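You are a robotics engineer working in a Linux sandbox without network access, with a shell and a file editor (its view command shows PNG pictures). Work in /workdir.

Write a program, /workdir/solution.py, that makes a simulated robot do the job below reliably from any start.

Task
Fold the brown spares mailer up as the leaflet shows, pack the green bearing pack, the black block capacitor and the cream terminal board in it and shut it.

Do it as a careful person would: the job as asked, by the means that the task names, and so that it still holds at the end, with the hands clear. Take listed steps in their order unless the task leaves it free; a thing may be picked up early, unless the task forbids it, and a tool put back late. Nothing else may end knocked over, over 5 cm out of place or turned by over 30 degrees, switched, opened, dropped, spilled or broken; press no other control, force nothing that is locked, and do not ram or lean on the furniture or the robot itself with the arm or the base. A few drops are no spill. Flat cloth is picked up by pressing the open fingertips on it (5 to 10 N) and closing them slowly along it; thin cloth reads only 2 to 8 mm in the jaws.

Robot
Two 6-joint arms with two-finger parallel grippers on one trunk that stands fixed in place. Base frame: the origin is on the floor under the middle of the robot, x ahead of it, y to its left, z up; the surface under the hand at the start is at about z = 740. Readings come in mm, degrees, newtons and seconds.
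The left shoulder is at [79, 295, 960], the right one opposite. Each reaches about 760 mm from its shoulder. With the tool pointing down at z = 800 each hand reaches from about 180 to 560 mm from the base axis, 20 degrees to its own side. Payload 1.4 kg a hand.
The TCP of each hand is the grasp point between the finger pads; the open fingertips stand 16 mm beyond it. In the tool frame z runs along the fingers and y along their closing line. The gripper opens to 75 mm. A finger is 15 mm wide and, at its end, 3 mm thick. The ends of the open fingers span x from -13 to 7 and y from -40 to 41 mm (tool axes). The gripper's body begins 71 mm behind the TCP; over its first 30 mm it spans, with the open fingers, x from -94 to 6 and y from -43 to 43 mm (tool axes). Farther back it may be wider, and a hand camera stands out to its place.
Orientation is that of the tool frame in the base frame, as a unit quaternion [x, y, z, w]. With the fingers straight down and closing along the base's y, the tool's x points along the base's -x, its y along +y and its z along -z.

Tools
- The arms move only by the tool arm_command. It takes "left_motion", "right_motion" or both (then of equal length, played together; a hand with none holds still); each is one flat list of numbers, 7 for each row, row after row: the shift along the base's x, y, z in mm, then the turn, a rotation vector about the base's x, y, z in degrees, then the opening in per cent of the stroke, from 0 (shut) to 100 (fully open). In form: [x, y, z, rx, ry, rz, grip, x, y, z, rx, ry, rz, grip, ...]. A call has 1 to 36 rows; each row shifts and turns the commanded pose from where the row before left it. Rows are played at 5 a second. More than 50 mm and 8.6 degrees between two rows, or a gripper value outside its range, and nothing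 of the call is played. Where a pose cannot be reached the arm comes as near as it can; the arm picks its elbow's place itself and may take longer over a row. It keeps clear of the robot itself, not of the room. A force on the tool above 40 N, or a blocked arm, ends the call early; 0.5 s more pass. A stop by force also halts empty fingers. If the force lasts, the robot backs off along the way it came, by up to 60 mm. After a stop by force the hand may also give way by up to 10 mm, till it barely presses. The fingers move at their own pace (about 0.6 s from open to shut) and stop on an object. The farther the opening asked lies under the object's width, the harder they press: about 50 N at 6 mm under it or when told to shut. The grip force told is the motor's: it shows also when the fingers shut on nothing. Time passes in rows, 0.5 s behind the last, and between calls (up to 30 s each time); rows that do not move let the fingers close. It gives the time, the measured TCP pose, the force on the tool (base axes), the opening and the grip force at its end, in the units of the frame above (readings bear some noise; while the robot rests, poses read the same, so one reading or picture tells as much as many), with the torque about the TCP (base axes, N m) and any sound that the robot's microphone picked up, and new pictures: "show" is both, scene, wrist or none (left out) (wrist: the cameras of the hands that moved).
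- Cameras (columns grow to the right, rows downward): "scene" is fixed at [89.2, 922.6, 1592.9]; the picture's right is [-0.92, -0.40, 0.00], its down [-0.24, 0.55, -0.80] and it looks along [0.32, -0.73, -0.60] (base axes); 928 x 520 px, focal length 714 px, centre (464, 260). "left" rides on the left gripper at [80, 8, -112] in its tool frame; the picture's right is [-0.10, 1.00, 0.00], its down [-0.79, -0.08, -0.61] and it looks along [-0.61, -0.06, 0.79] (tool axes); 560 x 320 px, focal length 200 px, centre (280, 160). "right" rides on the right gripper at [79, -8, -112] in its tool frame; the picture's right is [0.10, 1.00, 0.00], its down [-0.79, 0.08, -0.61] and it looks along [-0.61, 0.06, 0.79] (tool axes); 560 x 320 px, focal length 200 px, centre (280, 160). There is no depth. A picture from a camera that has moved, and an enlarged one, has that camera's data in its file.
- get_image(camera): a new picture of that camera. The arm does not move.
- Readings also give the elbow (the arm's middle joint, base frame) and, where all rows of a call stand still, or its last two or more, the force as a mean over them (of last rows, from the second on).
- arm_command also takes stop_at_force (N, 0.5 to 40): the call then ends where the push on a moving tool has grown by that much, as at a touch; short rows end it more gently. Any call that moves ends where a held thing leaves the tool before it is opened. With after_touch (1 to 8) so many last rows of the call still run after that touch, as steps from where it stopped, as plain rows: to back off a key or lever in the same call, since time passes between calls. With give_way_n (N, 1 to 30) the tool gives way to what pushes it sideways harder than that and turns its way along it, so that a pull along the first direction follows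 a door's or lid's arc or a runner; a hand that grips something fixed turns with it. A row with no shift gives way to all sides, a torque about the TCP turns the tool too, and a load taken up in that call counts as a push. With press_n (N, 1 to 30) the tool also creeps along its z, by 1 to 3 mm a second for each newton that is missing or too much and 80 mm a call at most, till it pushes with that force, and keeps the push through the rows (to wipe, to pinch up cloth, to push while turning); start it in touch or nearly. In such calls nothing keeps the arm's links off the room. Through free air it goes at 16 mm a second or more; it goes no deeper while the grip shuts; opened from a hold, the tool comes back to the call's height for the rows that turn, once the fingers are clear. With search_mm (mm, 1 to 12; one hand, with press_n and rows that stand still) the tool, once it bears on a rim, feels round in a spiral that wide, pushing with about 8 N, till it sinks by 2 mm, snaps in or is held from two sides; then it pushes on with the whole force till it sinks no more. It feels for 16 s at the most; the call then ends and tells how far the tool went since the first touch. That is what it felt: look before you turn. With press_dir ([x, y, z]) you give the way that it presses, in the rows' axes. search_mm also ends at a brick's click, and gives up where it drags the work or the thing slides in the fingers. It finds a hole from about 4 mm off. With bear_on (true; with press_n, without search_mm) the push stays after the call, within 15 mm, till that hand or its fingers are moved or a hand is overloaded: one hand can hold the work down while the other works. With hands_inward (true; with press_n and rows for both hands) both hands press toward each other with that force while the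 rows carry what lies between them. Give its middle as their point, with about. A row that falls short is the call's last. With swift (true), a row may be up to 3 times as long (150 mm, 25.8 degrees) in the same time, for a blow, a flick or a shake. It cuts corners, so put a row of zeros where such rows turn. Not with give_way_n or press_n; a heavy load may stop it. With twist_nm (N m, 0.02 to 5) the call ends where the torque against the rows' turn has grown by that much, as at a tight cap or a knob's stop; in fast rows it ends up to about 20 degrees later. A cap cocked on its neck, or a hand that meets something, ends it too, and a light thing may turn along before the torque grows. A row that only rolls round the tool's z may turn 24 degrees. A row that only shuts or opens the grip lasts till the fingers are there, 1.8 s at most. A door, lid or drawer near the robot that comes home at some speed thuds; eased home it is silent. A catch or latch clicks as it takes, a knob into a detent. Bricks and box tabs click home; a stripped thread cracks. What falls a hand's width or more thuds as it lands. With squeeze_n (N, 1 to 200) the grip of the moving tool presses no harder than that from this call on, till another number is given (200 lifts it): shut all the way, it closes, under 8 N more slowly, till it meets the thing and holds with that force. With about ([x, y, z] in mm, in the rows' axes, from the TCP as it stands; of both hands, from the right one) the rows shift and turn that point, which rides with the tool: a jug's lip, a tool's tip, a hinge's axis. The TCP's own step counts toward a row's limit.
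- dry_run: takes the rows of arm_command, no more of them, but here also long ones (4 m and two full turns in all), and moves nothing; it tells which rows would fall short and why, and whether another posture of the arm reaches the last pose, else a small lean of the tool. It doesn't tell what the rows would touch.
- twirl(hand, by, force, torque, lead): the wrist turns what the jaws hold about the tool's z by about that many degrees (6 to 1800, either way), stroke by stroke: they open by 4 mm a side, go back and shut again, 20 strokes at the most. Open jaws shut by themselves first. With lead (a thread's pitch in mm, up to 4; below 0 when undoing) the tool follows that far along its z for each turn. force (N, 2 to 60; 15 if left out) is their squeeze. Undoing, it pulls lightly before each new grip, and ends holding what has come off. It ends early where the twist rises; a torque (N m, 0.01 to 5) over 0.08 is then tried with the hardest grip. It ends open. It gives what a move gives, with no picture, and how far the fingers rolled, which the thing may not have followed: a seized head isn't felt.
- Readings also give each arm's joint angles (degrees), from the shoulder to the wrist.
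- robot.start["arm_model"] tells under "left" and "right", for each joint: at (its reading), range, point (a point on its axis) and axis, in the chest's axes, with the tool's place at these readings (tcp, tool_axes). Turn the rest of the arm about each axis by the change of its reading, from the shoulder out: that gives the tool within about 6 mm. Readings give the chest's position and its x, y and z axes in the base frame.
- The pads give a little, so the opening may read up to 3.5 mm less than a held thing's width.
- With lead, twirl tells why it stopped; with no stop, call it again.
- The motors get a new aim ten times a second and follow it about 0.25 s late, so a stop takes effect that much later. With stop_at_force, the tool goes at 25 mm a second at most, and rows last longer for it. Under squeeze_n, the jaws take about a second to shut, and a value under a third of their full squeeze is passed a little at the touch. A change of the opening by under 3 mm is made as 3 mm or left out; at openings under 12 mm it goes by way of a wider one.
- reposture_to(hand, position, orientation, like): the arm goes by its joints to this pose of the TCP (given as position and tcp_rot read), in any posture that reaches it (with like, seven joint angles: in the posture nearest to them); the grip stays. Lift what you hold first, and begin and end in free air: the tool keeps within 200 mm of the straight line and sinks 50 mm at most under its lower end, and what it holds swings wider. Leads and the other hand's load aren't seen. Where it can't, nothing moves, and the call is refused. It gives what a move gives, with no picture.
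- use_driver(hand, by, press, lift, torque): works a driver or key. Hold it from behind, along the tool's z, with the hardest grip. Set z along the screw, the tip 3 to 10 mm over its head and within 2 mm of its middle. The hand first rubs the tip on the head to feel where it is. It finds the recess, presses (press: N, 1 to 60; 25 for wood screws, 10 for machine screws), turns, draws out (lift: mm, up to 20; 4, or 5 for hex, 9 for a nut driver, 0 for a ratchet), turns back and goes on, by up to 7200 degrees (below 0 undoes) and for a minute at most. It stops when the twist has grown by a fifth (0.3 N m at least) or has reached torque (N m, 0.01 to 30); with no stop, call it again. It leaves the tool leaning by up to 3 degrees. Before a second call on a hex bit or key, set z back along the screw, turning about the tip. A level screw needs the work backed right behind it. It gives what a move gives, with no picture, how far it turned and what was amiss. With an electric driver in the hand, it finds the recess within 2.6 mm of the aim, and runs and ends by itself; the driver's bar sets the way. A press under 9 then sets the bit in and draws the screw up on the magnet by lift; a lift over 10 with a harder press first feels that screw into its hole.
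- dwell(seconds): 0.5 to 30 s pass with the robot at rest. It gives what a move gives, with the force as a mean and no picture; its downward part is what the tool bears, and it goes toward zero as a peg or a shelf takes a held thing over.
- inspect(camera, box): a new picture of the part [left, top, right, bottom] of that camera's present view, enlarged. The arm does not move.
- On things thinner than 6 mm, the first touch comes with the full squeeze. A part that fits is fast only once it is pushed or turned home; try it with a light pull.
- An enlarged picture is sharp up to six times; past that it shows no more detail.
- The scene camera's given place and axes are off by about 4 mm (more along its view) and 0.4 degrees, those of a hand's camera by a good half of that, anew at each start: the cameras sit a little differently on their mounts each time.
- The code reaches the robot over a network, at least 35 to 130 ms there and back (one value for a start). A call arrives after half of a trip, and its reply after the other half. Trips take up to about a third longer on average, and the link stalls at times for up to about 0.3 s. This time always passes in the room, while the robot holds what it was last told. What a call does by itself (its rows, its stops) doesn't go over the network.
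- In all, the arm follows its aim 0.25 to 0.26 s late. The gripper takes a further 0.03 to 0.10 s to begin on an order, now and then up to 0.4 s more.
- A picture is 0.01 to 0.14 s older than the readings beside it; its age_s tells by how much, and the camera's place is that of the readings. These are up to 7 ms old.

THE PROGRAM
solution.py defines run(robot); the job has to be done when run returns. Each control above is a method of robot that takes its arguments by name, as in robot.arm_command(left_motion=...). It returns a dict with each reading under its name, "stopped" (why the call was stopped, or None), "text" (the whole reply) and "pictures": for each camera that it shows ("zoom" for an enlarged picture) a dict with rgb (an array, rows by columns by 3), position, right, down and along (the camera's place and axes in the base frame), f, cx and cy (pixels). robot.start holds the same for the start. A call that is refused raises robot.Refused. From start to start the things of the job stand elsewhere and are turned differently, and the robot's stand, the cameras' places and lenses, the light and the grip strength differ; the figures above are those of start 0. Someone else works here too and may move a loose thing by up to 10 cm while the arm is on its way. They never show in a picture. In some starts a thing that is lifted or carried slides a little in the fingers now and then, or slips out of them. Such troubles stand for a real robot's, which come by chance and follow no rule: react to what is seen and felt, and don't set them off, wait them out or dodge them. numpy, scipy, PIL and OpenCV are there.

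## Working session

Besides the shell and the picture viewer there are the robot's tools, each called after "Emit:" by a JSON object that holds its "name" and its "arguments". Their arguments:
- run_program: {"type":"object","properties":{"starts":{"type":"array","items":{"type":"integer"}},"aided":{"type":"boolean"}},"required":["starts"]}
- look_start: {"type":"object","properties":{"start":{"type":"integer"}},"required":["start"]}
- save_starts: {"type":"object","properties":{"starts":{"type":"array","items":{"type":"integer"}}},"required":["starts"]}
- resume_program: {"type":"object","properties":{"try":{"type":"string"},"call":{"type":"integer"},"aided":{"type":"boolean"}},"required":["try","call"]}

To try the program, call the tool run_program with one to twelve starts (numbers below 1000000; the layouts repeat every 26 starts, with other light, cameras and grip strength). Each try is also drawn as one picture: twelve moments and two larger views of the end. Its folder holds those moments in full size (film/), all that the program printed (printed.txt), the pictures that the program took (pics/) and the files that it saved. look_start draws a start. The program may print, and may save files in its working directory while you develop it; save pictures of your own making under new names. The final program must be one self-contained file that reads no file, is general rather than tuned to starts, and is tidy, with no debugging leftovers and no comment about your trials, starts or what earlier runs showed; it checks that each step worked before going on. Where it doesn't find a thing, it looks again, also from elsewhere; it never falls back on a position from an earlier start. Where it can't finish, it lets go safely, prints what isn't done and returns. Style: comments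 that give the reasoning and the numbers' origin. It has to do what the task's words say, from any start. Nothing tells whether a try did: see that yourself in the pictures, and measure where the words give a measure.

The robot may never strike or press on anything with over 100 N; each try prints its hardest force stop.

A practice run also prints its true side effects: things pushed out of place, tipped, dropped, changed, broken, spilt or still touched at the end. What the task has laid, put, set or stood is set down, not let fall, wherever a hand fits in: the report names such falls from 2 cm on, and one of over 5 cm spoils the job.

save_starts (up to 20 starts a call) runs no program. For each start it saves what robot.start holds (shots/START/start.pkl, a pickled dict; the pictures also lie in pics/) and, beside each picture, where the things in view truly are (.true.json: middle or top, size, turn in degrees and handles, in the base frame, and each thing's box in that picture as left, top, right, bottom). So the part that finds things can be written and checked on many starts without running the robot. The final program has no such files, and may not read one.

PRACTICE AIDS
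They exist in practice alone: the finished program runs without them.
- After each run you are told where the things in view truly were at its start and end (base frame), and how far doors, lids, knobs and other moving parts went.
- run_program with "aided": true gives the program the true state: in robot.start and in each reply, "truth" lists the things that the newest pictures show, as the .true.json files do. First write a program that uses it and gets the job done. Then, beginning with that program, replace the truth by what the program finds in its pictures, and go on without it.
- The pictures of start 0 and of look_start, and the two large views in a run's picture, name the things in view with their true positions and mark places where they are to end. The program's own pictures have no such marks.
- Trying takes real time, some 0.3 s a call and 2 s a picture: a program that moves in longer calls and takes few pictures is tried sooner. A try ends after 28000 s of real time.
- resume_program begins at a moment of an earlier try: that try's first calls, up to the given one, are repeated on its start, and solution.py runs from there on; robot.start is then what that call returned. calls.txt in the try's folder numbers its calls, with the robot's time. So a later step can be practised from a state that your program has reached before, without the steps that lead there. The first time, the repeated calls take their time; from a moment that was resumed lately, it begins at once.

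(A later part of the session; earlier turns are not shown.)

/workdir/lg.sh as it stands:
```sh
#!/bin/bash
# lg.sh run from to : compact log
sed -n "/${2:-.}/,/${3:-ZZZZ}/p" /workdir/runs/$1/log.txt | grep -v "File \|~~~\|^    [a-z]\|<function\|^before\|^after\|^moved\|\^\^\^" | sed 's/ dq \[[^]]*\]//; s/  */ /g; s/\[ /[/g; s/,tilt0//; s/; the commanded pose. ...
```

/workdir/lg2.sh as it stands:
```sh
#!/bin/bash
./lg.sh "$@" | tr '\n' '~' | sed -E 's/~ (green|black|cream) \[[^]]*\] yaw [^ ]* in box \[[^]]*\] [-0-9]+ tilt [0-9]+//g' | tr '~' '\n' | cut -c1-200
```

```bash
cd /workdir; for r in runs/07[34]_start*; do echo "$r: $(grep -A1 'spot black' $r/log.txt | grep -E 'spot|err' | sed -E 's/ +spot black block capacitor/|/; s/ +err/ e/' | tr -d '\n' | sed -E 's/\[[0-9. -]*\] [0-9]+ e/e/g'| cut -c1-220)"; done; for r in runs/074_start*; do echo $r; ./lg2.sh $(basename $r) | grep -E "RETRY|TROUBLE"; done
```

```text
runs/073_start26: | 1.61 e [  5.7 -10.1] 179.0| 1.59 e [ 1.7 -0.1] 2.0| 1.54 e [ 3.7 -1.1] 0.0| 1.56 e [ 2.7 -0.1] 0.0| 1.02 e [ 1.7 -1.1] 0.0
runs/073_start27: | 1.31 e [ -0.  -11.1] -179.0| 1.50 e [-1.   0.9] 1.0| 1.55 e [-0.  -0.1] 0.0| 1.64 e [ 1.  -1.1] -3.0| 1.16 e [-1.  -3.1] -1.0
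runs/073_start28: | 1.46 e [ 1.8 -1.6] -1.0| 1.70 e [ 2.8 -3.6] -1.0| 1.20 e [ 0.8 -2.6] 0.0
runs/073_start30: | 1.33 e [ 1.2 -0. ] 1.0| 1.66 e [ 2.2 -0. ] 1.0| 1.22 e [ 0.2 -0. ] -2.0
runs/073_start32: | 1.51 e [-2.1 -2.2] -1.0| 1.63 e [-1.1 -1.2] -1.0| 1.63 e [ 0.9 -2.2] 0.0| 1.71 e [-0.1 -1.7] 0.0| 1.15 e [ 0.9 -2.2] -1.0
runs/073_start33: | 1.45 e [ 0.1 -0.8] -2.0| 1.67 e [ 1.1 -1.8] -2.0| 1.32 e [-0.9 -1.8] -1.0
runs/073_start34: | 1.24 e [ 2.6 -9.8] 179.0| 1.49 e [0.6 1.2] 2.0| 1.62 e [1.6 1.2] -1.0| 1.72 e [1.6 2.2] -1.0| 1.20 e [ 0.6 -1.8] -1.0
runs/073_start37: | 1.35 e [-1.  -1.1] 0.0| 1.52 e [-1.  -0.1] 0.0| 1.57 e [ 0.  -1.1] -2.0| 1.60 e [ 0.  -3.1] -2.0| 1.19 e [0.  0.9] -2.0
runs/073_start38: | 1.48 e [-1.1 -1.4] 0.0| 1.52 e [-1.1 -2.4] -3.0| 1.52 e [-0.1 -1.4] 0.0| 1.67 e [ 0.9 -1.4] 0.0| 0.88 [426.  36.] 180
runs/073_start41: | 1.39 e [ 0.3 -0.6] 1.0| 1.57 e [0.3 1.4] 1.0| 1.52 e [-0.7  0.4] 1.0| 1.44 e [1.3 0.4] 1.0| 1.06 e [2.3 1.4] -179.0
runs/073_start44: | 1.37 e [ 3.4 -9.5] 179.0| 1.31 e [-4.   1.4] -4.0| 1.43 e [1.4 0.5] -1.0| 1.48 e [0.4 0.5] 2.0| 1.51 e [0.4 1.5] 1.0| 1.64 e [ 0.9 -1.5] -2.0| 0.89 [399.  38.] 189
runs/073_start48: | 1.44 e [-1.8 -0.1] -2.0| 1.44 e [1.2 0.9] -2.0| 1.58 e [ 0.2 -0.1] 1.0| 1.64 e [ 0.1 -0.1] 1.0| 1.07 e [ 0.7 -1.1] 1.0
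runs/074_start55: | 1.14 e [-3.2 -1.4] 1.0| 1.57 e [-3.2  0.6] 1.0| 1.54 e [0.8 2.6] 0.0| 1.64 e [2.3 0.6] 0.0| 1.13 e [-0.2 -1.4] 2.0
runs/074_start57: | 0.50 [ 776. -173.] 27| 0.82 [470. 458.] 354| 1.08 [474. 460.] 291| 1.42 e [1.  0.1] 1.0| 1.69 e [ 2.  -1.9] 1.0| 1.03 e [-0.  -0.9] 2.0
runs/074_start61: | 1.48 e [ 0.9 -0.9] 0.0| 0.00 [498. 369.] 0| 1.60 e [ 0.9 -0.9] 1.0| 1.64 e [ 0.9 -0.9] 1.0| 1.21 e [ 0.9 -0.9] -1.0
runs/074_start65: | 1.10 [392. 339.] 327| 1.09 [392. 339.] 327| 1.09 [392. 339.] 327| 1.09 [392. 339.] 327
runs/074_start68: | 1.25 e [ 9.1 -2. ] 179.0| 1.61 e [ 0.1 -4. ] -1.0| 1.63 e [ 2.3 -0.9] 0.0| 1.72 e [1.3 0.1] 0.0| 1.11 e [0.1 2. ] 1.0
runs/074_start71: | 1.52 e [ 0.5 -1.7] -1.0| 1.64 e [ 0.5 -0.7] -1.0| 1.64 e [ 1.5 -0.7] -1.0| 1.65 e [ 0.6 -1.2] -1.0| 1.19 e [-0.5 -0.7] -1.0
runs/074_start72: | 1.60 e [ 1.1 -1.3] -1.0| 1.41 e [ 2.1 -0.3] 2.0| 1.47 e [1.1 0.7] 2.0| 1.52 e [1.1 1.7] 2.0| 1.58 e [0.1 0.7] 0.0| 1.67 e [1.1 0.7] 0.0| 1.05 e [-0.9 -0.3] 1.0
runs/074_start73: | 1.31 e [ 0.5 -2.3] -1.0| 1.64 e [ 1.4 -0.2] -1.0| 1.11 e [0.5 1.7] 1.0
runs/074_start74: | 1.38 e [-0.7  0.6] -2.0| 1.57 e [1.3 0.6] 1.0| 1.63 e [ 1.3 -1.4] -1.0| 1.66 e [-0.6 -1.8] 2.0| 1.07 e [-1.7  1.6] 0.0
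runs/074_start75: | 1.58 e [ 1.2 -1.9] 0.0| 1.65 e [ 0.2 -0.9] 0.0| 1.20 e [ 1.2 -1.9] 1.0
runs/074_start76: | 1.48 e [-0.2  0.2] 0.0| 1.61 e [-2.2  1.2] 0.0| 1.59 e [-1.2  0.2] 1.0| 1.67 e [-1.2  1.2] 1.0| 1.19 e [-1.2 -0.8] 1.0
runs/074_start77: | 1.59 e [ 3.7 -0.8] 0.0| 1.66 e [ 2.7 -0.8] 0.0| 1.66 e [5.7 1.2] 0.0| 1.73 e [3.7 1.2] 0.0| 1.10 e [ 1.7 -0.8] 0.0
runs/074_start55
TROUBLE Stopped('stopped in row 5 (left hand): the force on the tool passed its limit at 40 N (the readings are from after the stop)
TROUBLE Stopped('stopped in row 3 (right hand): the force on the tool passed its limit at 40 N (the readings are from after the stop)
RETRY ['back wall']
runs/074_start57
TROUBLE Stopped('an arm fell short of its pose')
RETRY ['right lid wing']
runs/074_start61
TROUBLE Stopped('an arm fell short of its pose')
TROUBLE Stopped('an arm fell short of its pose')
TROUBLE Stopped('an arm fell short of its pose')
TROUBLE Stopped('an arm fell short of its pose')
TROUBLE Stopped('an arm fell short of its pose')
TROUBLE Stopped('an arm fell short of its pose')
TROUBLE Stopped('an arm fell short of its pose')
RETRY ['front wall']
TROUBLE Stopped('an arm fell short of its pose')
TROUBLE Stopped('an arm fell short of its pose')
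TROUBLE Stopped('an arm fell short of its pose')
TROUBLE Stopped('an arm fell short of its pose')
TROUBLE Stopped('an arm fell short of its pose')
runs/074_start65
runs/074_start68
RETRY ['right lid wing']
runs/074_start71
TROUBLE Stopped('the fingertip did not get under the inner wall')
RETRY side 0
runs/074_start72
RETRY ['front wall']
runs/074_start73
RETRY ['front wall']
runs/074_start74
RETRY ['left inner wall']
runs/074_start75
TROUBLE Dropped('a part slipped from the fingers')
runs/074_start76
TROUBLE Stopped('stopped in row 20 (right hand): the force on the tool passed its limit at 40 N (the readings are from after the stop)
TROUBLE Stopped('an arm fell short of its pose')
RETRY ['back wall']
TROUBLE Stopped('an arm fell short of its pose')
RETRY ['back wall']
TROUBLE Stopped('the fingertip did not get under the inner wall')
RETRY side 0
TROUBLE Stopped('the fingertip did not get under the inner wall')
RETRY side 0
runs/074_start77
TROUBLE Stopped('stopped in row 11 (right hand): the force on the tool passed its limit at 40 N (the readings are from after the stop)
TROUBLE Stopped('an arm fell short of its pose')
```

View /workdir/runs/074_start65/film.png

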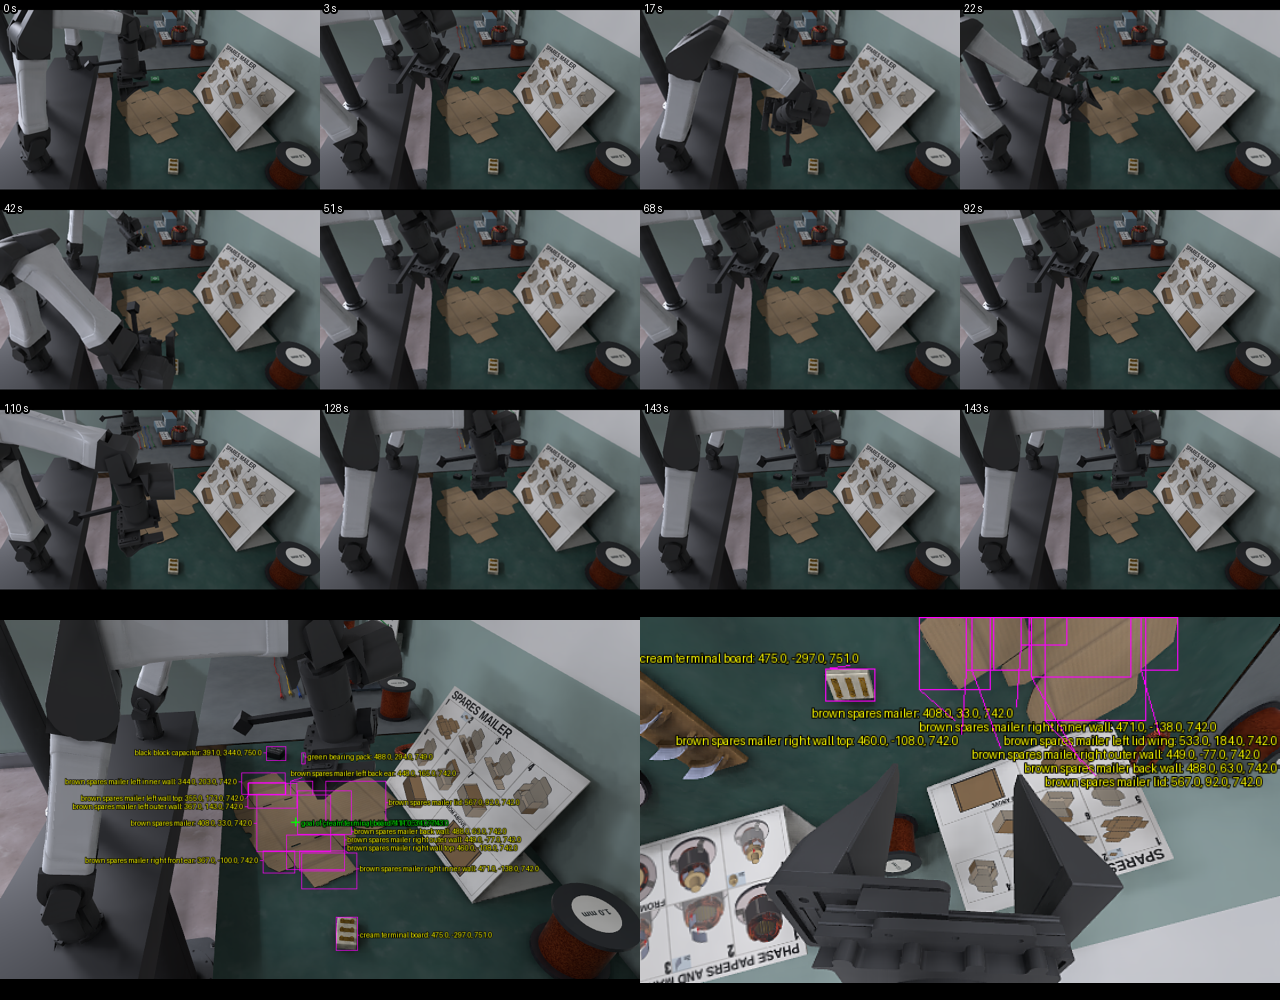

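```bash
cd /workdir; cat src/g_parts.py
```

```text
# ------------------------------------------------------------------------------ moving the parts

HOME = 412              # both hands reach all of the mailer with the middle of its base at this x
ROW = 65                # half the packed row's length with 2 mm of play; the wings come down at 73
PACKING_LEAN = 20       # keeps the gripper's body off the lid while the fingers are in the box
LEANS = range(10, 51, 5)        # beyond 50 degrees the hand's camera meets the table


class Dropped(Stuck):
    pass


def grip_pose(centre, floor, bearing, lean):
    """The pose that has a part's middle between the pads and the fingertips 5 mm over what it lies
    on. The hand leans toward its camera's side, which has this bearing."""
    camera = turn(Z, bearing) @ X
    axes = attitude(-camera * sin(lean) - Z * cos(lean), camera)
    pad = axes @ [-5, 0, -8] - camera * max(0, lean - 40)      # a far part is taken by its near end
    return np.array([*(centre - pad[:2]), floor + 5 + lowest(axes)]), axes


def across_length(part):
    """The quarter turns from a part's yaw at which the jaws close along its length."""
    return range(4) if part.size[0] == part.size[1] else (1, 3)


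class Handler(Watch):
    def lift(self, arm, height=90):
        """Queue the way straight up to this height over the table."""
        arm.to(by=Z * max(0, TABLE + height - arm.pose(arm.wanted)[0][2]), speed=200)

    def retreat(self):
        """After a stop: lay a held part back, let go of the card and draw both hands clear."""
        for arm in self.arms:
            arm.cancel()
        for arm in self.arms:
            source, arm.source = arm.source, None
            with suppress(Stuck):
                if source and arm.opening > 20:
                    self.lift(arm, 85)
                    self.set_down(arm.swing(source[0] + 80 * Z, source[1]), *source, arm.opening)
                arm.to().wait(2, min(OPEN, arm.opening + 15))
                if arm.pose()[0][2] < TABLE + 150:
                    arm.back(70)
                self.lift(arm, 150)
            with suppress(Stopped):
                self.play(squeeze_n=200)
        self.regain(REST)
        self.stand_by()

    def attempt(self, step, *details):
        """Do a step and stand by, or back off if it goes wrong. Tells whether it went through."""
        try:
            step(*details)
            self.stand_by()
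            return True
        except (Stopped, OutOfReach, Dropped) as trouble:
            print('TROUBLE', repr(trouble))  #d
            self.retreat()
            return False

    def grips(self, arm, part, quarters, leans):
        """The reachable grips of a part as (bearing, lean). First come those that lean least, roll
        the wrist least and keep the open fingers away from the other parts. A part that is only
        to be shifted may be taken askew if need be."""
        found = []
        for skews in [(0,), (15, -15), (30, -30)][:len(leans)]:
            for bearing in np.add.outer(part.yaw + 90 * np.array(quarters), skews).ravel():
                for lean in leans:
                    p, axes = grip_pose(part.centre, part.floor, bearing, lean)
                    if arm.reaches(p, axes) and arm.reaches(p + 50 * Z, axes):
                        tight = max(0, *(48 - np.linalg.norm(p[:2] + side * axes[:2, 1] - other.centre)
                                         for other in self.parts if other is not part for side in (-41, 41)))
                        found.append((lean + abs(arm.solve(p, axes)[5]) / 10 + 4 * tight, bearing, lean))
                        break
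            if found:
                break
        return [grip[1:] for grip in sorted(found)]

    def close_up(self, arm, part):
        """Measure a part with the camera of the hand that hovers over it."""
        view = self.view(arm.name, corners((130, 130, 25), *part.centre, part.floor))
        return self.spot(part, [view], [part.centre], 0.9)

    def pick(self, arm, part, quarters, leans):
        """Take up a part. Gives the grip's bearing and lean, the part's width in the jaws and how
        far toward the camera's side it lies off the pads, or None if no such grip is in reach."""
        sought = False      # whether a second search has borne out its place
        for _ in range(6):
            if not (grips := self.grips(arm, part, quarters, leans)):
                return None
            hover, axes = grip_pose(part.centre, part.floor, *grips[0])
            boxed = self.packed(part) and self.box.angles["front wall"] > 60
            self.give_room(arm)
            arm.swing(hover + (25 + 35 * boxed) * Z - 35 * axes[:, 2], axes, OPEN).wait(2)
            self.play()
            if not (self.close_up(arm, part) or sought):
                self.lift(arm, 150)
                before = part.centre
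                self.find(part)
                sought = np.linalg.norm(part.centre - before) < 6
                continue
            near = [grip for grip in self.grips(arm, part, quarters, leans)
                    if abs(wrap(grip[0] - grips[0][0])) < 35]
            if not near or np.linalg.norm(part.centre - hover[:2]) > 25:
                continue
            bearing, lean = near[0]
            p, axes = grip_pose(part.centre, part.floor, bearing, lean)
            arm.to(p + 27 * Z, axes)
            self.settle(arm, 2)
            arm.to(p, speed=60)
            self.settle(arm, 2.5, 1)
            print('   grip miss', arm.miss(), 'lean', lean)  #d
            off = arm.miss() @ turn(Z, bearing) @ X
            if arm.miss()[2] > -7:      # else a fingertip stands on something
                arm.wait(4, 0)
                self.play()
                # Across the capacitor the fingers fit between its lugs, 9 mm in.
                width = part.size[int(abs(sin(bearing - part.yaw)) < 0.7)]
                print('   opening', arm.opening, width)  #d
                if -14 < arm.opening - width < 4 + 50 * abs(sin(2 * (bearing - part.yaw))):
                    arm.source, width = (p, axes), arm.opening + 1.5
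                    arm.to(by=(32 + 42 * boxed) * Z, speed=80)
                    if boxed:
                        arm.to(self.box.frame(arm).at(170, -12, 82))
                    return bearing, lean, width, off
            arm.wait(3, OPEN).to(by=(50 + 25 * boxed) * Z)
            sought = False
        raise Stuck(f"the {part.name} could not be picked up")

    def lower(self, arm, p, axes, width):
        """Lower the held part to 7 mm over its place. Gives the height by which it hangs up."""
        self.play()
        if arm.opening > width - 8:
            arm.to(p + 7 * Z, axes, speed=70)
            self.play()
            if arm.miss()[2] > -6:
                self.settle(arm, 2, 2)
        if arm.opening < width - 8:
            raise Dropped("a part slipped from the fingers")
        return -arm.miss()[2]

    def set_down(self, arm, p, axes, width, slide=0):
        """Let the held part bear on what is under it, slide it along and let go."""
        self.lower(arm, p, axes, width)
        arm.to(p - Z, speed=30).to(push=-2 * Z)
        if np.any(slide):
            self.slide_part(arm, p - Z + slide, unit(slide))
        arm.wait(1).to().wait(2, width + 9)
        arm.source = None

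    def slide_part(self, arm, p, way):
        """A part slides under about 1 N, and each one that it meets takes as much again."""
        for force in (1.2, 2, 2.8):
            arm.to(p, push=force * way - Z, speed=25).wait(1)
            self.play()
            print('   slid, short by %.1f' % (arm.miss() @ way))  #d
            if arm.miss() @ way < 1.5:
                break

    def shift_part(self, arm, part, costs):
        """Lay a part at the cheapest of the table's places that this hand reaches, if it can be
        turned so that it can later be packed from there."""
        if not (held := self.pick(arm, part, range(4), LEANS)):
            raise Stuck(f"the {part.name} is out of reach")
        taken, lean, width, _ = held
        laid = copy.copy(part)
        laid.floor, options = TABLE, []
        for cell in np.argsort(costs, axis=None)[:400:20]:
            laid.centre = self.table.grid.reshape(-1, 3)[cell, :2]
            inward = np.angle(complex(*(arm.points[0][:2] - laid.centre)), deg=True)
            for bearing in inward + np.array([0, 22, -22, 45, -45, 70, -70]):
                p, axes = grip_pose(laid.centre, TABLE, bearing, lean)
                if arm.reaches(p, axes) and arm.reaches(p + 50 * Z, axes):
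                    laid.yaw = part.yaw + bearing - taken
                    packable = any(arm.reaches(*grip_pose(laid.centre, TABLE, laid.yaw + 90 * quarter, PACKING_LEAN), 10)
                                   for quarter in across_length(part))
                    options.append((not packable, len(options), p, axes, laid.centre, laid.yaw))
            if options:
                break
        else:
            options = [(True, 0, *grip_pose(part.centre, part.floor, taken, lean), part.centre, part.yaw)]
        _, _, p, axes, part.centre, part.yaw = min(options)
        part.floor = self.floor_at(part.centre)
        arm.swing(p + 35 * Z, axes)
        self.set_down(arm, p, axes, width)
        arm.to(by=50 * Z, gap=min(OPEN, width + 20)).wait(2)
        self.play()
        seen = self.close_up(arm, part)
        self.lift(arm, 110)
        if not seen:
            self.find(part)

    def parking_costs(self, arm, part, goal):
        """How ill each place on the table suits a part while the mailer is placed and folded."""
        table, places = self.table, self.table.places
        centroids = np.linspace(complex(*self.box.centre) + heading(self.box.yaw) * CENTROID,
                                goal + heading(-90) * CENTROID, 5)
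        # How far to the side the hands pass low over the table while they fold, with a part's radius.
        swept = np.interp(places.real - HOME, [40, 70, 195, 225, 265, 300], [355, 330, 330, 265, 265, 150])
        reach = np.abs(places - complex(*arm.points[0][:2]))
        lacks = [(8, 48 - table.room), (8, table.edge + 40 - places.real), (8, 255 - places.real),
                 (5, 50 - table.distance(table.under(self.box))),
                 (1, 280 - np.abs(places[..., None] - centroids).min(2)),
                 (3, swept + (places - goal).imag * arm.side),
                 (1, reach - 500), (5, reach - 590), (5, 230 - reach)]
        lacks += [(5, 85 - np.abs(places - complex(*other.centre)))
                  for other in self.parts if other is not part]
        return sum(weight * np.maximum(lack, 0) for weight, lack in lacks)

    def hand_for(self, part):
        """The hand on the part's side, unless only the other one reaches it."""
        near = self.left if part.centre[1] > 0 else self.right
        return near if self.grips(near, part, range(4), LEANS) else self.other(near)

    def park(self, goal):
        """Move the parts off the blank and out of the way of its turning and folding."""
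        for _ in range(7):
            gains = []
            for part in self.parts:
                arm = self.hand_for(part)
                costs = self.parking_costs(arm, part, goal)
                now = self.table.at(costs, complex(*part.centre))
                costs = costs + 0.05 * np.abs(self.table.places - complex(*part.centre))
                gains.append((now - costs.min(), arm, part, costs))
            gain, arm, part, costs = max(gains, key=lambda option: option[0])
            print('   gains', [round(g[0]) for g in gains], 'best', round(costs.min()))  #d
            if gain < 30:
                return
            if not self.attempt(self.shift_part, arm, part, costs):
                self.find(part)

    def in_box(self, part):
        """A part's outline in the mailer's frame."""
        outline = corners(part.size) @ turn(Z, part.yaw).T + [*(part.centre - self.box.centre), 0]
        return outline @ turn(Z, self.box.yaw)

    def packed(self, part):
        return (np.abs(self.in_box(part).mean(0)[:2]) < (75, 50)).all()

    def pack_part(self, part, side, middle):
        """The parts lie across the box in a row. The first goes to `middle`; the others are lowered
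        halfway between it and a side wall, then slid to their end of the row, clear of the wings."""
        arm = self.hand_for(part)
        f, box = self.box.frame(arm), self.box.frame(self.right)
        if not (held := self.pick(arm, part, across_length(part), [PACKING_LEAN])):
            self.shift_part(arm, part, np.abs(self.table.places - complex(*f.at(200, 10, 0)[:2])))
            if not (held := self.pick(arm, part, across_length(part), [PACKING_LEAN])):
                raise OutOfReach(f"the {part.name} lies the wrong way round")
        _, _, width, off = held
        x, slide, floor = middle, 0, TABLE + CARD
        if side:
            taken = [side * self.in_box(other)[:, 0] for other in self.parts if other is not part and self.packed(other)]
            near, far = side * np.max(taken), side * INSIDE
            x = (near + far) / 2
            slide = -side * max(0, side * x + part.size[1] / 2 - ROW)
            if abs(far - near) < part.size[1] + 4:      # no room on the floor, but enough for two layers
                x, slide, floor = np.clip(x, -40, 40), 0, floor + 20
        here = f.axes.T @ (arm.pose(arm.wanted)[0] - f.origin)
        outward = self.box.yaw + (0 if arm.side > 0 else 180)
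        p, axes = grip_pose(box.at(x - arm.side * off, -3, 0)[:2], floor, outward, PACKING_LEAN)
        arm.to(f.at(max(here[0], 200), here[1], here[2])).swing(f.at(190, -12, here[2]), axes)
        arm.to(f.at(150, -12, 82))
        for _ in range(3):
            arm.to(np.r_[p[:2], TABLE + 82] + f.way(0, -5, 0))
            self.settle(arm, 3, 2)
            hang = self.lower(arm, p, axes, width)
            print('   hang', hang)  #d
            if hang < 6:
                break
            aside = 4 * side * (1 if hang < 25 else -1)     # off its neighbour, or off the wall
            p, x, slide = p + box.way(aside, 0, 0), x + aside, slide - aside
        else:
            raise Stopped(f"the {part.name} doesn't go in")
        self.set_down(arm, p, axes, width, box.way(slide, 0, 0))
        p = p + box.way(slide, 0, 0)
        for last in (False, False, True):
            part.centre, part.yaw, part.floor = box.at(x + slide, -3, 0)[:2], self.box.yaw + 90, floor
            arm.to(p + f.way(0, -3, 75), speed=80)
            if side == arm.side:    # upright, so that its camera sees all of the part over the side wall
                arm.to(*grip_pose(f.at(28, -6, 0)[:2], floor + 75, outward, 0))
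            arm.wait(2)
            self.play()
            self.close_up(arm, part)
            out = np.max(side * self.in_box(part)[:, 0]) - ROW
            print('   out', out)  #d
            if out < 4.5 or last:
                break
            arm.to(p + f.way(0, -3, 75), axes).to(p + 3 * Z, speed=70).wait(4, 0)
            p = p - box.way(side * out, 0, 0)
            self.slide_part(arm, p, box.way(-side, 0, 0))
            arm.to().wait(2, width + 9)
        self.lift(arm, 130)

    def pack(self):
        """A part that slipped is picked up again, from the table or, if that can be done, from the box."""
        left, first, right = sorted(self.parts, key=lambda part: -part.centre[1])
        for part, side in ((first, 0), (left, -1), (right, 1)):
            was_in = False
            for _ in range(7):
                if not (laid := self.attempt(self.pack_part, part, side, (left.size[1] - right.size[1]) / 2)):
                    self.find(part)
                self.look()
                if self.packed(part) and (laid or was_in):
                    break
                was_in = self.packed(part)
            else:
                raise Stuck(f"the {part.name} could not be packed")
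```

```bash
cd /workdir; sed -n 1,120p src/d_sight.py; cat src/dev.py; head -30 runs/074_start57/log.txt; ls runs/074_start57
```

```text
# --------------------------------------------------------------------------------------- seeing

EDGE_BIAS = 0.35    # pixels by which bright card seems to stand out over the dark table


class View:
    """A picture, and the place and axes (right, down, along) of the camera that took it.

    `slack` is how far off these may be, in mm and degrees, and `cast` the table's hue in this
    camera. The `hidden` solids, each given by its corners, are blacked out.
    """

    def __init__(self, picture, position, axes, slack, cast=None, hidden=()):
        self.position, self.axes, self.slack = np.array(position, float), axes, slack
        self.f, self.middle = picture["f"], np.array([picture["cx"], picture["cy"]])
        rgb = cv2.GaussianBlur(picture["rgb"].astype(np.float32), (0, 0), 0.7) + 4
        self.size = np.array(rgb.shape[1::-1])
        self.shown = np.ones(rgb.shape[:2], np.float32)
        for solid in hidden:
            if self.local(solid)[:, 2].min() > 10:
                cv2.fillConvexPoly(self.shown, cv2.convexHull(np.int32(self.project(solid))), 0)
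        self.light = rgb.mean(2) * self.shown
        self.tint = rgb @ np.float32([1.25, -0.5, -0.5])
        hue = -np.diff(np.log(cv2.GaussianBlur(rgb, (0, 0), 1)), axis=2)
        if cast is None:
            # The greenest of what lies before the robot is the table. Its sheen pales that hue by
            # up to 0.15, so the card, which is matt, then puts the cast right.
            pixels = self.project(table_grid(10, (350, 620), (-370, 370)))
            hues = self.read(hue, pixels)[self.read(self.shown, pixels) > 0.9]
            cast = np.median(hues[hues[:, 0] < np.percentile(hues[:, 0], 10) + 0.12], axis=0)
            card = hues[np.linalg.norm(hues - cast - BROWN[0], axis=1) < 0.18]
            cast = np.float32(np.median(card, axis=0) - BROWN[0]) if len(card) > 30 else cast
        self.cast, self.hue = cast, hue - cast
        self.card, self.table = self.like(*BROWN), self.like(*BARE)
        self.coarse = cv2.resize(self.card - np.maximum(self.table, 0.3 * (self.shown - self.card)), None,
                                 fx=0.25, fy=0.25, interpolation=cv2.INTER_AREA)

    def like(self, hue, spread):
        """From 1 for pixels of that hue to 0 for those farther from it than the spread."""
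        distance = np.linalg.norm((self.hue - np.float32(hue)) / np.float32(spread), axis=2)
        return np.clip(3 - 3 * distance, 0, 1) * self.shown

    def local(self, points):
        return (points - self.position) @ self.axes

    def project(self, points):
        local = self.local(points)
        return self.middle + self.f * local[..., :2] / np.maximum(local[..., 2:], 1)

    def rays(self, pixels):
        flat = (pixels - self.middle) / self.f
        return flat @ self.axes[:, :2].T + self.axes[:, 2]

    def read(self, image, pixels):
        """The image's values between its pixels, and 0 outside it."""
        places = np.float32(pixels - 0.5).reshape(len(pixels), -1, 2)
        values = cv2.remap(image, places, None, cv2.INTER_LINEAR)
        return values.reshape(pixels.shape[:-1] + image.shape[2:])


def table_grid(step, xs=(100, 800), ys=(-560, 600), z=TABLE):
    """Points on a level plane: rows go with x and columns with y."""
    x, y = np.meshgrid(np.arange(*xs, step), np.arange(*ys, step), indexing="ij")
    return np.dstack([x, y, np.full(x.shape, z)])


NAMES = list(PANELS)
PIVOTS, CREASES = (np.array([panel[i] for panel in PANELS.values()]) for i in (1, 2))


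def lineage(name):
    return [name] + lineage(PANELS[name][0]) if name else []


def die_cut_samples():
    """A map of the flat die-cut, a pixel to the mm, that holds each panel's number plus one, and
    points every 6 mm round each panel with their outline's direction and their panel's number."""
    sheet, points = np.zeros((600, 600), np.uint8), []
    for number, (*_, outline) in enumerate(PANELS.values()):
        cv2.fillPoly(sheet, [np.int32(np.round(16 * (outline[:, :2] + 299.5)))], number + 1, shift=4)
        for a, b in zip(outline, np.roll(outline, -1, 0)):
            count = int(np.linalg.norm(b - a) / 6)
            points += [(*(a + (b - a) * (i + 0.5) / count), *unit(b - a), number) for i in range(count)]
    points = np.array(points)
    tabs = (np.abs(points[:, 0]) == INNER_END) & (np.abs(np.abs(points[:, 1]) - 30) < 13)
    return sheet, points[~tabs, :3], points[~tabs, 3:6], points[~tabs, 6].astype(int)


SHEET, RIM_POINTS, RIM_WAYS, RIM_PANELS = die_cut_samples()
MOVED_BY = np.array([[crease in lineage(name) for crease in NAMES] for name in NAMES])


def depths(axes, origins, view, pixels):
    """For each panel and pixel, the depth at which the pixel's ray meets it, or infinity."""
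    eye = np.einsum("pij,pi->pj", axes, view.position - origins)[:, None]
    rays = view.rays(pixels) @ axes
    depth = -eye[..., 2] / np.where(rays[..., 2] == 0, 1e-9, rays[..., 2])
    cell = np.clip(eye[..., :2] + depth[..., None] * rays[..., :2] + 300, 0, 599).astype(int)
    met = SHEET[cell[..., 1], cell[..., 0]] == np.arange(1, len(NAMES) + 1)[:, None]
    return np.where(met & (depth > 0), depth, np.inf)


class Edges:
    """The edges of the mailer that a view should show. Cut edges of the card are dark, so what
    shows is the outline of the face that is turned to the camera."""

    def __init__(self, box, view):
        axes, origins = box.placed()
        facing = np.sign(((view.position - origins) * axes[:, :, 2]).sum(1))
        normals = axes[:, :, 2] * facing[:, None]
        own = RIM_PANELS
        points = np.einsum("pij,pj->pi", axes[own], RIM_POINTS) + origins[own] + normals[own] * CARD / 2
        pixels, depth = view.project(points), view.local(points)[:, 2]
        way = view.project(points + np.einsum("pij,pj->pi", axes[own], RIM_WAYS)) - pixels
        length = np.linalg.norm(way, axis=1) + 1e-9
        outward = way[:, ::-1] * [-1, 1] * (facing[own] / length)[:, None]
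        scale = view.f / np.maximum(depth, 1)
        before = depths(axes, origins, view, pixels - outward * scale[:, None])
        beyond = depths(axes, origins, view, pixels + outward * 4 * scale[:, None])

# ======== development only
import pickle, sys, traceback, builtins, time
np.set_printoptions(precision=1, suppress=True, linewidth=200)
def print(*a,**k):
    with open('log.txt','a') as f: builtins.print(*a,**k,file=f)
class Counted:
    def __init__(s,robot,n=0): s.robot=robot; s.n=n; s.start=robot.start; s.Refused=robot.Refused; s.T={}; s.told={}; s.gauge=np.zeros(2); s.eat(robot.start)
    def eat(s,r):
        s.seen=set()
        for t in r.get('truth') or []: n=t['name'].replace('brown spares mailer ','').replace(' flap',''); s.T[n]=t; s.seen.add(n)
    def __getattr__(s,k):
        if k.startswith('_'): raise AttributeError(k)
        f=getattr(s.robot,k)
        def call(**kw):
            s.n+=1; r=f(**kw); s.eat(r)
            if 'left_position' in r:
                with open('trace.pkl','ab') as o: pickle.dump((s.n,k,kw,{a:b for a,b in r.items() if a not in('pictures','truth')}),o)
            for l in r['text'].split('\n'):
                if l=='taken' or 'cx and cy' in l or 'stops so far' in l: continue
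                if ':' not in l or 'reach' in l or 'stop' in l or 'sound' in l or 'heard' in l: print('  !!',s.n,l[:260])
            return r
        return call
def short(n): return ''.join(w[0] for w in n.split()).upper() if ' ' in n else n
def true_box(job):
    T=job.robot.T; m=T['brown spares mailer']; b=Mailer(m['centre'][:2]+job.robot.gauge,m['yaw']); b.angles|={n:T[n]['now'] for n in b.angles if n in T}; return b
def tell(job,tag=''):
    rb=job.robot; T=rb.T
    if 'brown spares mailer' not in T: return print(f"[{tag}] c{rb.n} t{job.reply['t']:.0f}")
    m=T['brown spares mailer']; b=true_box(job); new={n:t['now'] for n,t in sorted(T.items()) if 'now' in t and n in rb.seen and abs(t['now']-rb.told.get(n,0))>1.4}; rb.told|=new
    print(f"[{tag}] c{rb.n} t{job.reply['t']:.0f} box({b.centre[0]:.0f},{b.centre[1]:.0f},{m['yaw']:.0f},tilt{m['tilt']:.0f})",' '.join(f"{short(n)}{v:.0f}" for n,v in new.items()))
    for p in job.parts:
        if p.name in rb.seen:
            t=T[p.name]; c=np.array(t['centre'])+[*rb.gauge,0]
            if np.linalg.norm(c-rb.told.get(p.name,0))>2.5:
                f=b.frame(job.right); rb.told[p.name]=c; print('     ',p.name[:5],c,'yaw',t['yaw'],'in box',f.axes.T@(c-f.origin),'%.0f tilt %.0f'%(wrap(t['yaw']-b.yaw),t['tilt']))
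_vi=View.__init__
def _vinit(self,picture,*a,**k):
    _vi(self,picture,*a,**k); self.args=({k:picture[k] for k in('f','cx','cy')}|{'png':cv2.imencode('.png',picture['rgb'][...,::-1])[1]},copy.deepcopy(a),k)
View.__init__=_vinit
def freeze(o):
    if type(o) in(Arm,Mailer,Part,Table): return ('obj',type(o).__name__,o.__dict__)
    if type(o) is View: return ('view',o.args,o.position,o.axes,o.cast)
    if type(o) is dict: return {k:freeze(v) for k,v in o.items()}
    if type(o) is list: return [freeze(v) for v in o]
    return o
def thaw(o):
    if type(o) is tuple and o and isinstance(o[0],str) and o[0]=='obj': c=globals()[o[1]]; n=c.__new__(c); n.__dict__=o[2]; return n
    if type(o) is tuple and o and isinstance(o[0],str) and o[0]=='view':
        p,a,k=o[1]; v=View(p|{'rgb':cv2.imdecode(p['png'],1)[...,::-1]},*a,**k); v.position,v.axes=o[2:4]; return v
    if type(o) is dict: return {k:thaw(v) for k,v in o.items()}
    if type(o) is list: return [thaw(v) for v in o]
    return o
def record(job,kind,views,**more):
    aided='brown spares mailer' in job.robot.T
    pickle.dump(freeze(dict(views=list(views),box=job.box,parts=job.parts,true=true_box(job) if aided else None,T=job.robot.T,gauge=job.robot.gauge,**more)),open(f'{kind}{job.robot.n:03d}.pkl','wb'))
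def shot(job,views,tag):
    I=[cv2.resize(cv2.imdecode(v.args[0]['png'],1),(560,320)) for v in views]
    cv2.imwrite(f'z{job.robot.n:03d}.jpg',cv2.putText(np.hstack(I),f'{job.robot.n} {tag}',(5,25),0,.8,(0,255,255),2))
def differ(b,t): return f"d({b.centre[0]-t.centre[0]:.1f},{b.centre[1]-t.centre[1]:.1f},{wrap(b.yaw-t.yaw):.1f}) "+' '.join(f'{short(n)}{b.angles[n]-t.angles[n]:+.0f}' for n in NAMES if abs(b.angles[n]-t.angles[n])>2.5)
def looked(job,views,expected,loose,share,box):
    record(job,'look',views,expected=expected,loose=loose,found=box); tag=' '.join(map(short,loose)); job.robot.seen=set(job.robot.T); tell(job,'look '+tag); shot(job,views,tag)
    print(f'      share {share:.2f}',f'({box.centre[0]:.0f},{box.centre[1]:.0f},{box.yaw:.0f})',' '.join(f'{short(n)}{box.angles[n]:.0f}' for n in dict.fromkeys([*loose,'front wall','back wall','lid'])),'|',differ(box,true_box(job)) if 'brown spares mailer' in job.robot.T else '')
Job.looked=looked
def save(job,name):
    job.play(); rb=job.robot
    pickle.dump((rb.n,rb.T,rb.gauge,freeze({k:v for k,v in job.__dict__.items() if k not in('robot','arms','reply')})),open(name+'.pkl','wb')); print('CHECKPOINT',name,'call',rb.n)
def load(robot,name,run):
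    n,T,g,d=pickle.load(open(f'/workdir/runs/{run}/{name}.pkl','rb'))
    job=Job.__new__(Job); job.__dict__=thaw(d); job.robot=Counted(robot,n); job.robot.T=T|job.robot.T; job.robot.gauge=g; job.reply=robot.start; job.arms=(job.left,job.right)
    if 'free' not in d: job.goal=complex(*job.box.centre); job.free={k for k in NAMES[1:] if not(k.split()[0] in('left','right') and 'wing' not in k and job.box.angles[k.split()[0]+' outer wall']>80)}
    job.wing_hand=job.right if job.box.angles['right lid wing']>job.box.angles['left lid wing'] else job.left
    return job
def probe(job,arm,tag='',pic=()):
    job.play()
    if pic and 'brown spares mailer' in job.robot.T:
        I=[]; seen=set()
        for cam in pic: I.append(cv2.resize(job.robot.get_image(camera=cam)['pictures'][cam]['rgb'][...,::-1],(560,320))); seen|=job.robot.seen
        job.robot.seen=seen; cv2.imwrite(f'z{job.robot.n:03d}.jpg',cv2.putText(np.hstack(I),f'{job.robot.n} {tag}',(5,25),0,.8,(0,255,255),2))
    tell(job,tag); a=arm; f=job.box.frame(a)
    J=a.chain(a.q+a.offset,TIP)[2]; lag=np.where(a.heading>0,a.friction[1],a.friction[0])*(a.heading!=0)
    tau=np.radians(a.aim-a.q-lag)*STIFFNESS; w=1/(STIFFNESS*np.abs(FRICTION).mean(0)); F=np.linalg.lstsq(J[:3].T/1000*w[:,None],tau*w,rcond=None)[0]
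    print('     ',a.name[0],'tip',f.axes.T@(a.pose()[0]-f.origin),'miss',f.axes.T@a.miss(),'F',f.axes.T@F,'dq',a.wanted-a.q,'gap',a.opening)
Job.probe=probe
_cal=Job.calibrate
def calibrate(job):
    views=_cal(job); T=job.robot.T
    if 'brown spares mailer' in T: m=T['brown spares mailer']; job.robot.gauge=job.box.centre-m['centre'][:2]; print('gauge',job.robot.gauge,job.box.yaw-m['yaw'])
    job.robot.seen=set(T); tell(job,'calibrated'); record(job,'survey',views); return views
Job.calibrate=calibrate
_spot=Job.spot
def spot(job,part,views,guesses,*a,**k):
    record(job,'spot'+part.name[0],views if len(views)<8 else [],guesses=[np.array(g) for g in guesses]); ok=_spot(job,part,views,guesses,*a,**k)
    if len(views)==1: shot(job,views,part.name)
    if part.name in job.robot.T and ok: t=job.robot.T[part.name]; print('      err',part.centre-job.robot.gauge-t['centre'][:2],wrap(part.yaw-t['yaw'],dict(g=90,b=360,c=180)[part.name[0]]))
    return ok
Job.spot=spot
_flat=Job.look_flat
def look_flat(job): _flat(job); job.robot.seen=set(job.robot.T); tell(job,'flat')
Job.look_flat=look_flat
def guarded(job,steps):
    try:
        for name in steps: t=time.process_time(); (getattr(job,name) if isinstance(name,str) else name)(); print(f'== {name} done, cpu {time.process_time()-t:.0f}')
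    except Exception:
        print(traceback.format_exc()); builtins.print('FAILED',traceback.format_exc()[-200:])
        for a in job.arms: a.rows=[]
        job.probe(job.right,'failed',['scene','left','right'])
   left [1.1 1.1 4.6 2.4 1.1 1.2 1.7 1.4 1.4 1.  3.  1.3 1.5] [-0.5  0.7 -0.5  2.  -1.8 -1.8] [  4.7 -11.6  -2.5] [ 0.2 -1.3] [ 0.3 -1.3 -1.1  0.   0.1  0.1]
   right [0.7 0.9 3.2 0.8 1.7 1.8 1.2 0.4 0.9 1.6 0.9 1.6 1. ] [ 0.7  0.6 -0.4 -1.8  1.2 -4.3] [ -9.3 -10.1  -1.3] [-0.1 -1.5] [-1.2 -1.7  4.9  0.2  0.2  0.2]
   moved 0.058049035221916914 147
gauge [ -3.  -12.1] 0.0708653900235987
[calibrated] c17 t66 box(409,74,-84,tilt0) 
      green [562.  317.9 749. ] yaw -128.0 in box [-226.7  177.7    9. ] -44 tilt 0
      black [473.  459.9 750. ] yaw -70.0 in box [-377.2  104.    10. ] 14 tilt 0
      cream [ 501.  -244.1  751. ] yaw 81.0 in box [325.9  58.3  11. ] 165 tilt 0
   spot green bearing pack 1.60 [570. 336.] 54
      err [ 8.  18.1] 2.0
   spot black block capacitor 0.50 [ 776. -173.] 27
   spot black block capacitor 0.82 [470. 458.] 354
   spot black block capacitor 1.08 [474. 460.] 291
   spot black block capacitor 1.42 [474. 460.] 291
      err [1.  0.1] 1.0
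   spot cream terminal board 1.78 [ 502. -242.] 81
      err [1.  2.1] 0.0
edge 290.0 goal (382-5j)
   gains [9, 0, 315] best 5
   spot cream terminal board 1.79 [ 503. -244.] 81
      err [2.  0.1] 0.0
   grip miss [-0.7  0.9  0.3] lean 10
   opening 55.2 56.0
   spot cream terminal board 1.74 [ 498. -333.] 84
      err [2.  1.1] -1.0
   gains [9, 0, 0] best 3
   flat 506 [410.   74.3] -83.97193561438482
[flat] c45 t172 box(409,74,-84,tilt0) 
      cream [ 496.  -334.1  751. ] yaw 85.0 in box [414.9  43.9  11. ] 169 tilt 0
   push left (-137.3+80j) 5 0 -> 394 -6 -80
back.pkl
calls.txt
ears.pkl
film
film.png
flaps.pkl
log.txt
look074.pkl
look089.pkl
look105.pkl
look121.pkl
look133.pkl
look140.pkl
look157.pkl
look169.pkl
look185.pkl
look199.pkl
look213.pkl
look236.pkl
look254.pkl
look261.pkl
look284.pkl
look302.pkl
look323.pkl
look334.pkl
look347.pkl
look357.pkl
look394.pkl
packed.pkl
pics
placed.pkl
printed.txt
prised.pkl
retry89.pkl
s1.pkl
s2.pkl
solution.py
spotb017.pkl
spotb020.pkl
spotb024.pkl
spotb028.pkl
spotb286.pkl
spotb298.pkl
spotc028.pkl
spotc030.pkl
spotc041.pkl
spotc304.pkl
spotc319.pkl
spotg017.pkl
spotg263.pkl
spotg280.pkl
survey017.pkl
trace.pkl
walls.pkl
wing.pkl
wings.pkl
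z030.jpg
z041.jpg
z074.jpg
z089.jpg
z105.jpg
z121.jpg
z133.jpg
z140.jpg
z157.jpg
z169.jpg
z185.jpg
z199.jpg
z213.jpg
z236.jpg
z254.jpg
z261.jpg
z263.jpg
z280.jpg
z284.jpg
z286.jpg
z298.jpg
z302.jpg
z304.jpg
z319.jpg
z323.jpg
z334.jpg
z347.jpg
z357.jpg
z363.jpg
z367.jpg
z373.jpg
z385.jpg
z387.jpg
z394.jpg
```

```bash
cd /workdir; cat tmp/v10.py | head -40; ls runs/*/survey*.pkl | wc -l; cat t/a.py; sed -n 150,246p src/n_lid.py
```

```text
exec(open('/workdir/tmp/v1.py').read())
for n in (291,298,322,351,411):
    D=rec(f'/workdir/runs/066_start13/look{n}.pkl'); t=D['true']; V=D['views']
    for worked in (['left outer wall'],['left outer wall','left inner wall']):
        score,share,b=locate(D['box'],V,worked,set(NAMES[1:]))
        print(n,worked,'%.0f %.2f'%(score,share),[f'{short(k)}{t.angles[k]:.0f}:{b.angles[k]:.0f}' for k in('left outer wall','left wall top','left inner wall')])
70
def run(robot):
    job=Job(Counted(robot))
    guarded(job,['set_out',lambda:save(job,'placed'),'walls','sides','fill',lambda:save(job,'packed'),'flaps','shut'])

    def shut_lid(self, arm):
        """The front fingertip sticks on the tuck and steers both creases: the tuck has to be at
        103 degrees or more to pass inside the front wall. The lid is caged between the fingers till
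        the tuck is in; then the rear finger presses it home."""
        f, radius = LidFrame(arm, self.box), 36
        lid0 = self.box.angles["lid"]
        tuck0 = min(self.box.angles["tuck"], 73)    # it is seen edge on, and never keeps more
        cage = 2 * radius * cos(113 / 2) + CARD * sin(113 / 2)
        lead = np.zeros(3)

        def on_tuck(lid, tuck, clear=0):
            return (f.on_lid(8, DEPTH, lid) + radius * f.ray(lid + tuck)
                    + (CARD / 2 + clear) * f.ray(lid + tuck - 90))

        def on_back(lid):
            return f.on_lid(8, DEPTH - radius, lid) + CARD / 2 * f.ray(lid - 90)

        def pose(front, pitch, gap=cage):
            """The hand whose front fingertip's lowest corner is at this point."""
            axes = attitude(f.ray(180 + pitch) * cos(22) - f.way(sin(22), 0, 0), f.way(1, 0, 0))
            return front + gap / 2 * f.ray(pitch - 90) - 5 * axes[:, 0], axes, gap

        def balance(lid, tuck):
            """The push on the tuck that matches both creases' moments."""
            square = YIELD * 145 / radius * np.clip((tuck - tuck0) / 42, 0, 1)
            hinge = YIELD * 154 * np.clip((lid - lid0) / 20, 0, 1)
            along = (hinge - square * (radius + DEPTH * cos(tuck))) / (DEPTH * sin(tuck))
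            return square * f.ray(lid + tuck + 90) + along * f.ray(lid + tuck)

        def follow(p, axes, gap, push, tries):
            """The wrist gives by 4 mm a newton, so what the hand misses is added to its aim."""
            for _ in range(tries):
                arm.to(p + lead, axes, gap, push, speed=50)
                self.play()
                miss = f.way(*(f.axes.T @ (p - arm.pose()[0]) * [0, 1, 1]))
                lead[:] = np.clip(lead + 0.7 * miss, -18, 18)
                if np.linalg.norm(miss) < 2:
                    break
            return np.linalg.norm(miss)

        if lid0 > 68:       # the tuck is in already
            self.press(arm, on_back(lid0), pose(on_back(lid0), 0)[1], 8)
            arm.to(on_back(91), push=-12 * Z, speed=30)
        else:
            if lid0 > 10:   # then the push on the tuck is level enough to slide the box
                self.back_up(self.other(arm))
                self.meet()
            arm.swing(*pose(on_tuck(lid0, tuck0, 32), 22)).to(*pose(on_tuck(lid0, tuck0, 10), 22))
            self.settle(arm, 2)
            if -10 < lid0 < 10:     # creasing the tuck has drawn it back, which leaves 12 degrees of slack
                follow(*pose(on_tuck(lid0, tuck0), 22), np.zeros(3), 1)
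                lid0, tuck0 = lid0 + 12, tuck0 + 4
            # Unless the lid is bent some 24 degrees by the time the tuck is square, the push is not
            # within the fingertip's friction. The cage closes early, while its push is still mostly
            # downward and doesn't slide the box.
            caged = max(38, min(lid0 + 44, 50), lid0 + 8)
            tucks = np.maximum.accumulate([tuck0, tuck0 + 14, 82, 90, 95, 104, 113])
            for part, tuck in zip((0, 0.1, 0.24, 0.44, 0.72, 0.9, 1), tucks):
                lid = np.interp(part, [0, 0.44, 1], [lid0, lid0 + min(24, 0.6 * (caged - lid0)), caged])
                pitch = np.interp(part, [0, 0.72, 1], [22, 15, caged - 33.5])
                follow(*pose(on_tuck(lid, tuck), pitch), balance(lid, tuck), 1 if part < 1 else 3)
                if part in (0, 0.44, 1) or lid0 > 0: self.probe(arm, f'{lid:.0f} {tuck:.0f}', [arm.name]); print('lead', lead)  #d
            for lid in np.linspace(caged, 67, 5)[1:]:
                miss = follow(*pose(on_tuck(lid, 113), lid - 33.5), f.way(0, 1.5, -3), 2 if lid < 67 else 3)
            self.probe(arm, f'{lid:.0f}', [arm.name]); print('lead', lead, miss)  #d
            if miss > 13:
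                raise Stopped("the lid does not come down")
            for lid, pitch, gap in ((72, 22, 46), (77, 11, 58), (83, 3, 72), (91, 0, 72)):
                p, axes, gap = pose(on_back(lid) - gap * f.ray(pitch - 90), pitch, gap)
                arm.to(p + lead / 2, axes, gap, np.r_[-5 * Z, np.cross(gap / 2 * f.ray(pitch - 90), -5 * Z)], 40)
            arm.to(push=-9 * Z)
        self.probe(arm, 'shut', ['scene'])  #d
        self.dwell(8)
        p, axes = arm.pose()
        rear = p + axes[:, 1] * np.sign(axes[:, 1] @ f.way(0, 1, 0)) * arm.opening / 2 - lowest(axes) * Z
        print('ajar %.1f' % (rear - on_back(91))[2])  #d
        if (rear - on_back(91))[2] > 1.5:      # it reads -2 when home, and 3 with the tuck on the wall
            raise Stopped("the lid is not home")
        arm.to(p).to(by=60 * Z, speed=60)
        if self.other(arm).push.any():
            self.other(arm).to().to(by=f.way(-40, 20, 40)).to(by=90 * Z)


def run(robot):
    job = Job(robot)
    steps = [("set the blank out", job.set_out), ("raise the front and back walls", job.walls),
             ("fold the ears in and roll the side walls", job.sides), ("pack the parts", job.fill),
             ("fold the wings and the tuck", job.flaps), ("shut the lid", job.shut)]
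    try:
        while steps:
            steps[0][1]()
            del steps[0]
    except (Stuck, robot.Refused) as trouble:
        with suppress(Stuck, robot.Refused):
            job.retreat()
        print(f"Stopped: {trouble}. Not done: " + "; ".join(name for name, _ in steps) + ".")
```

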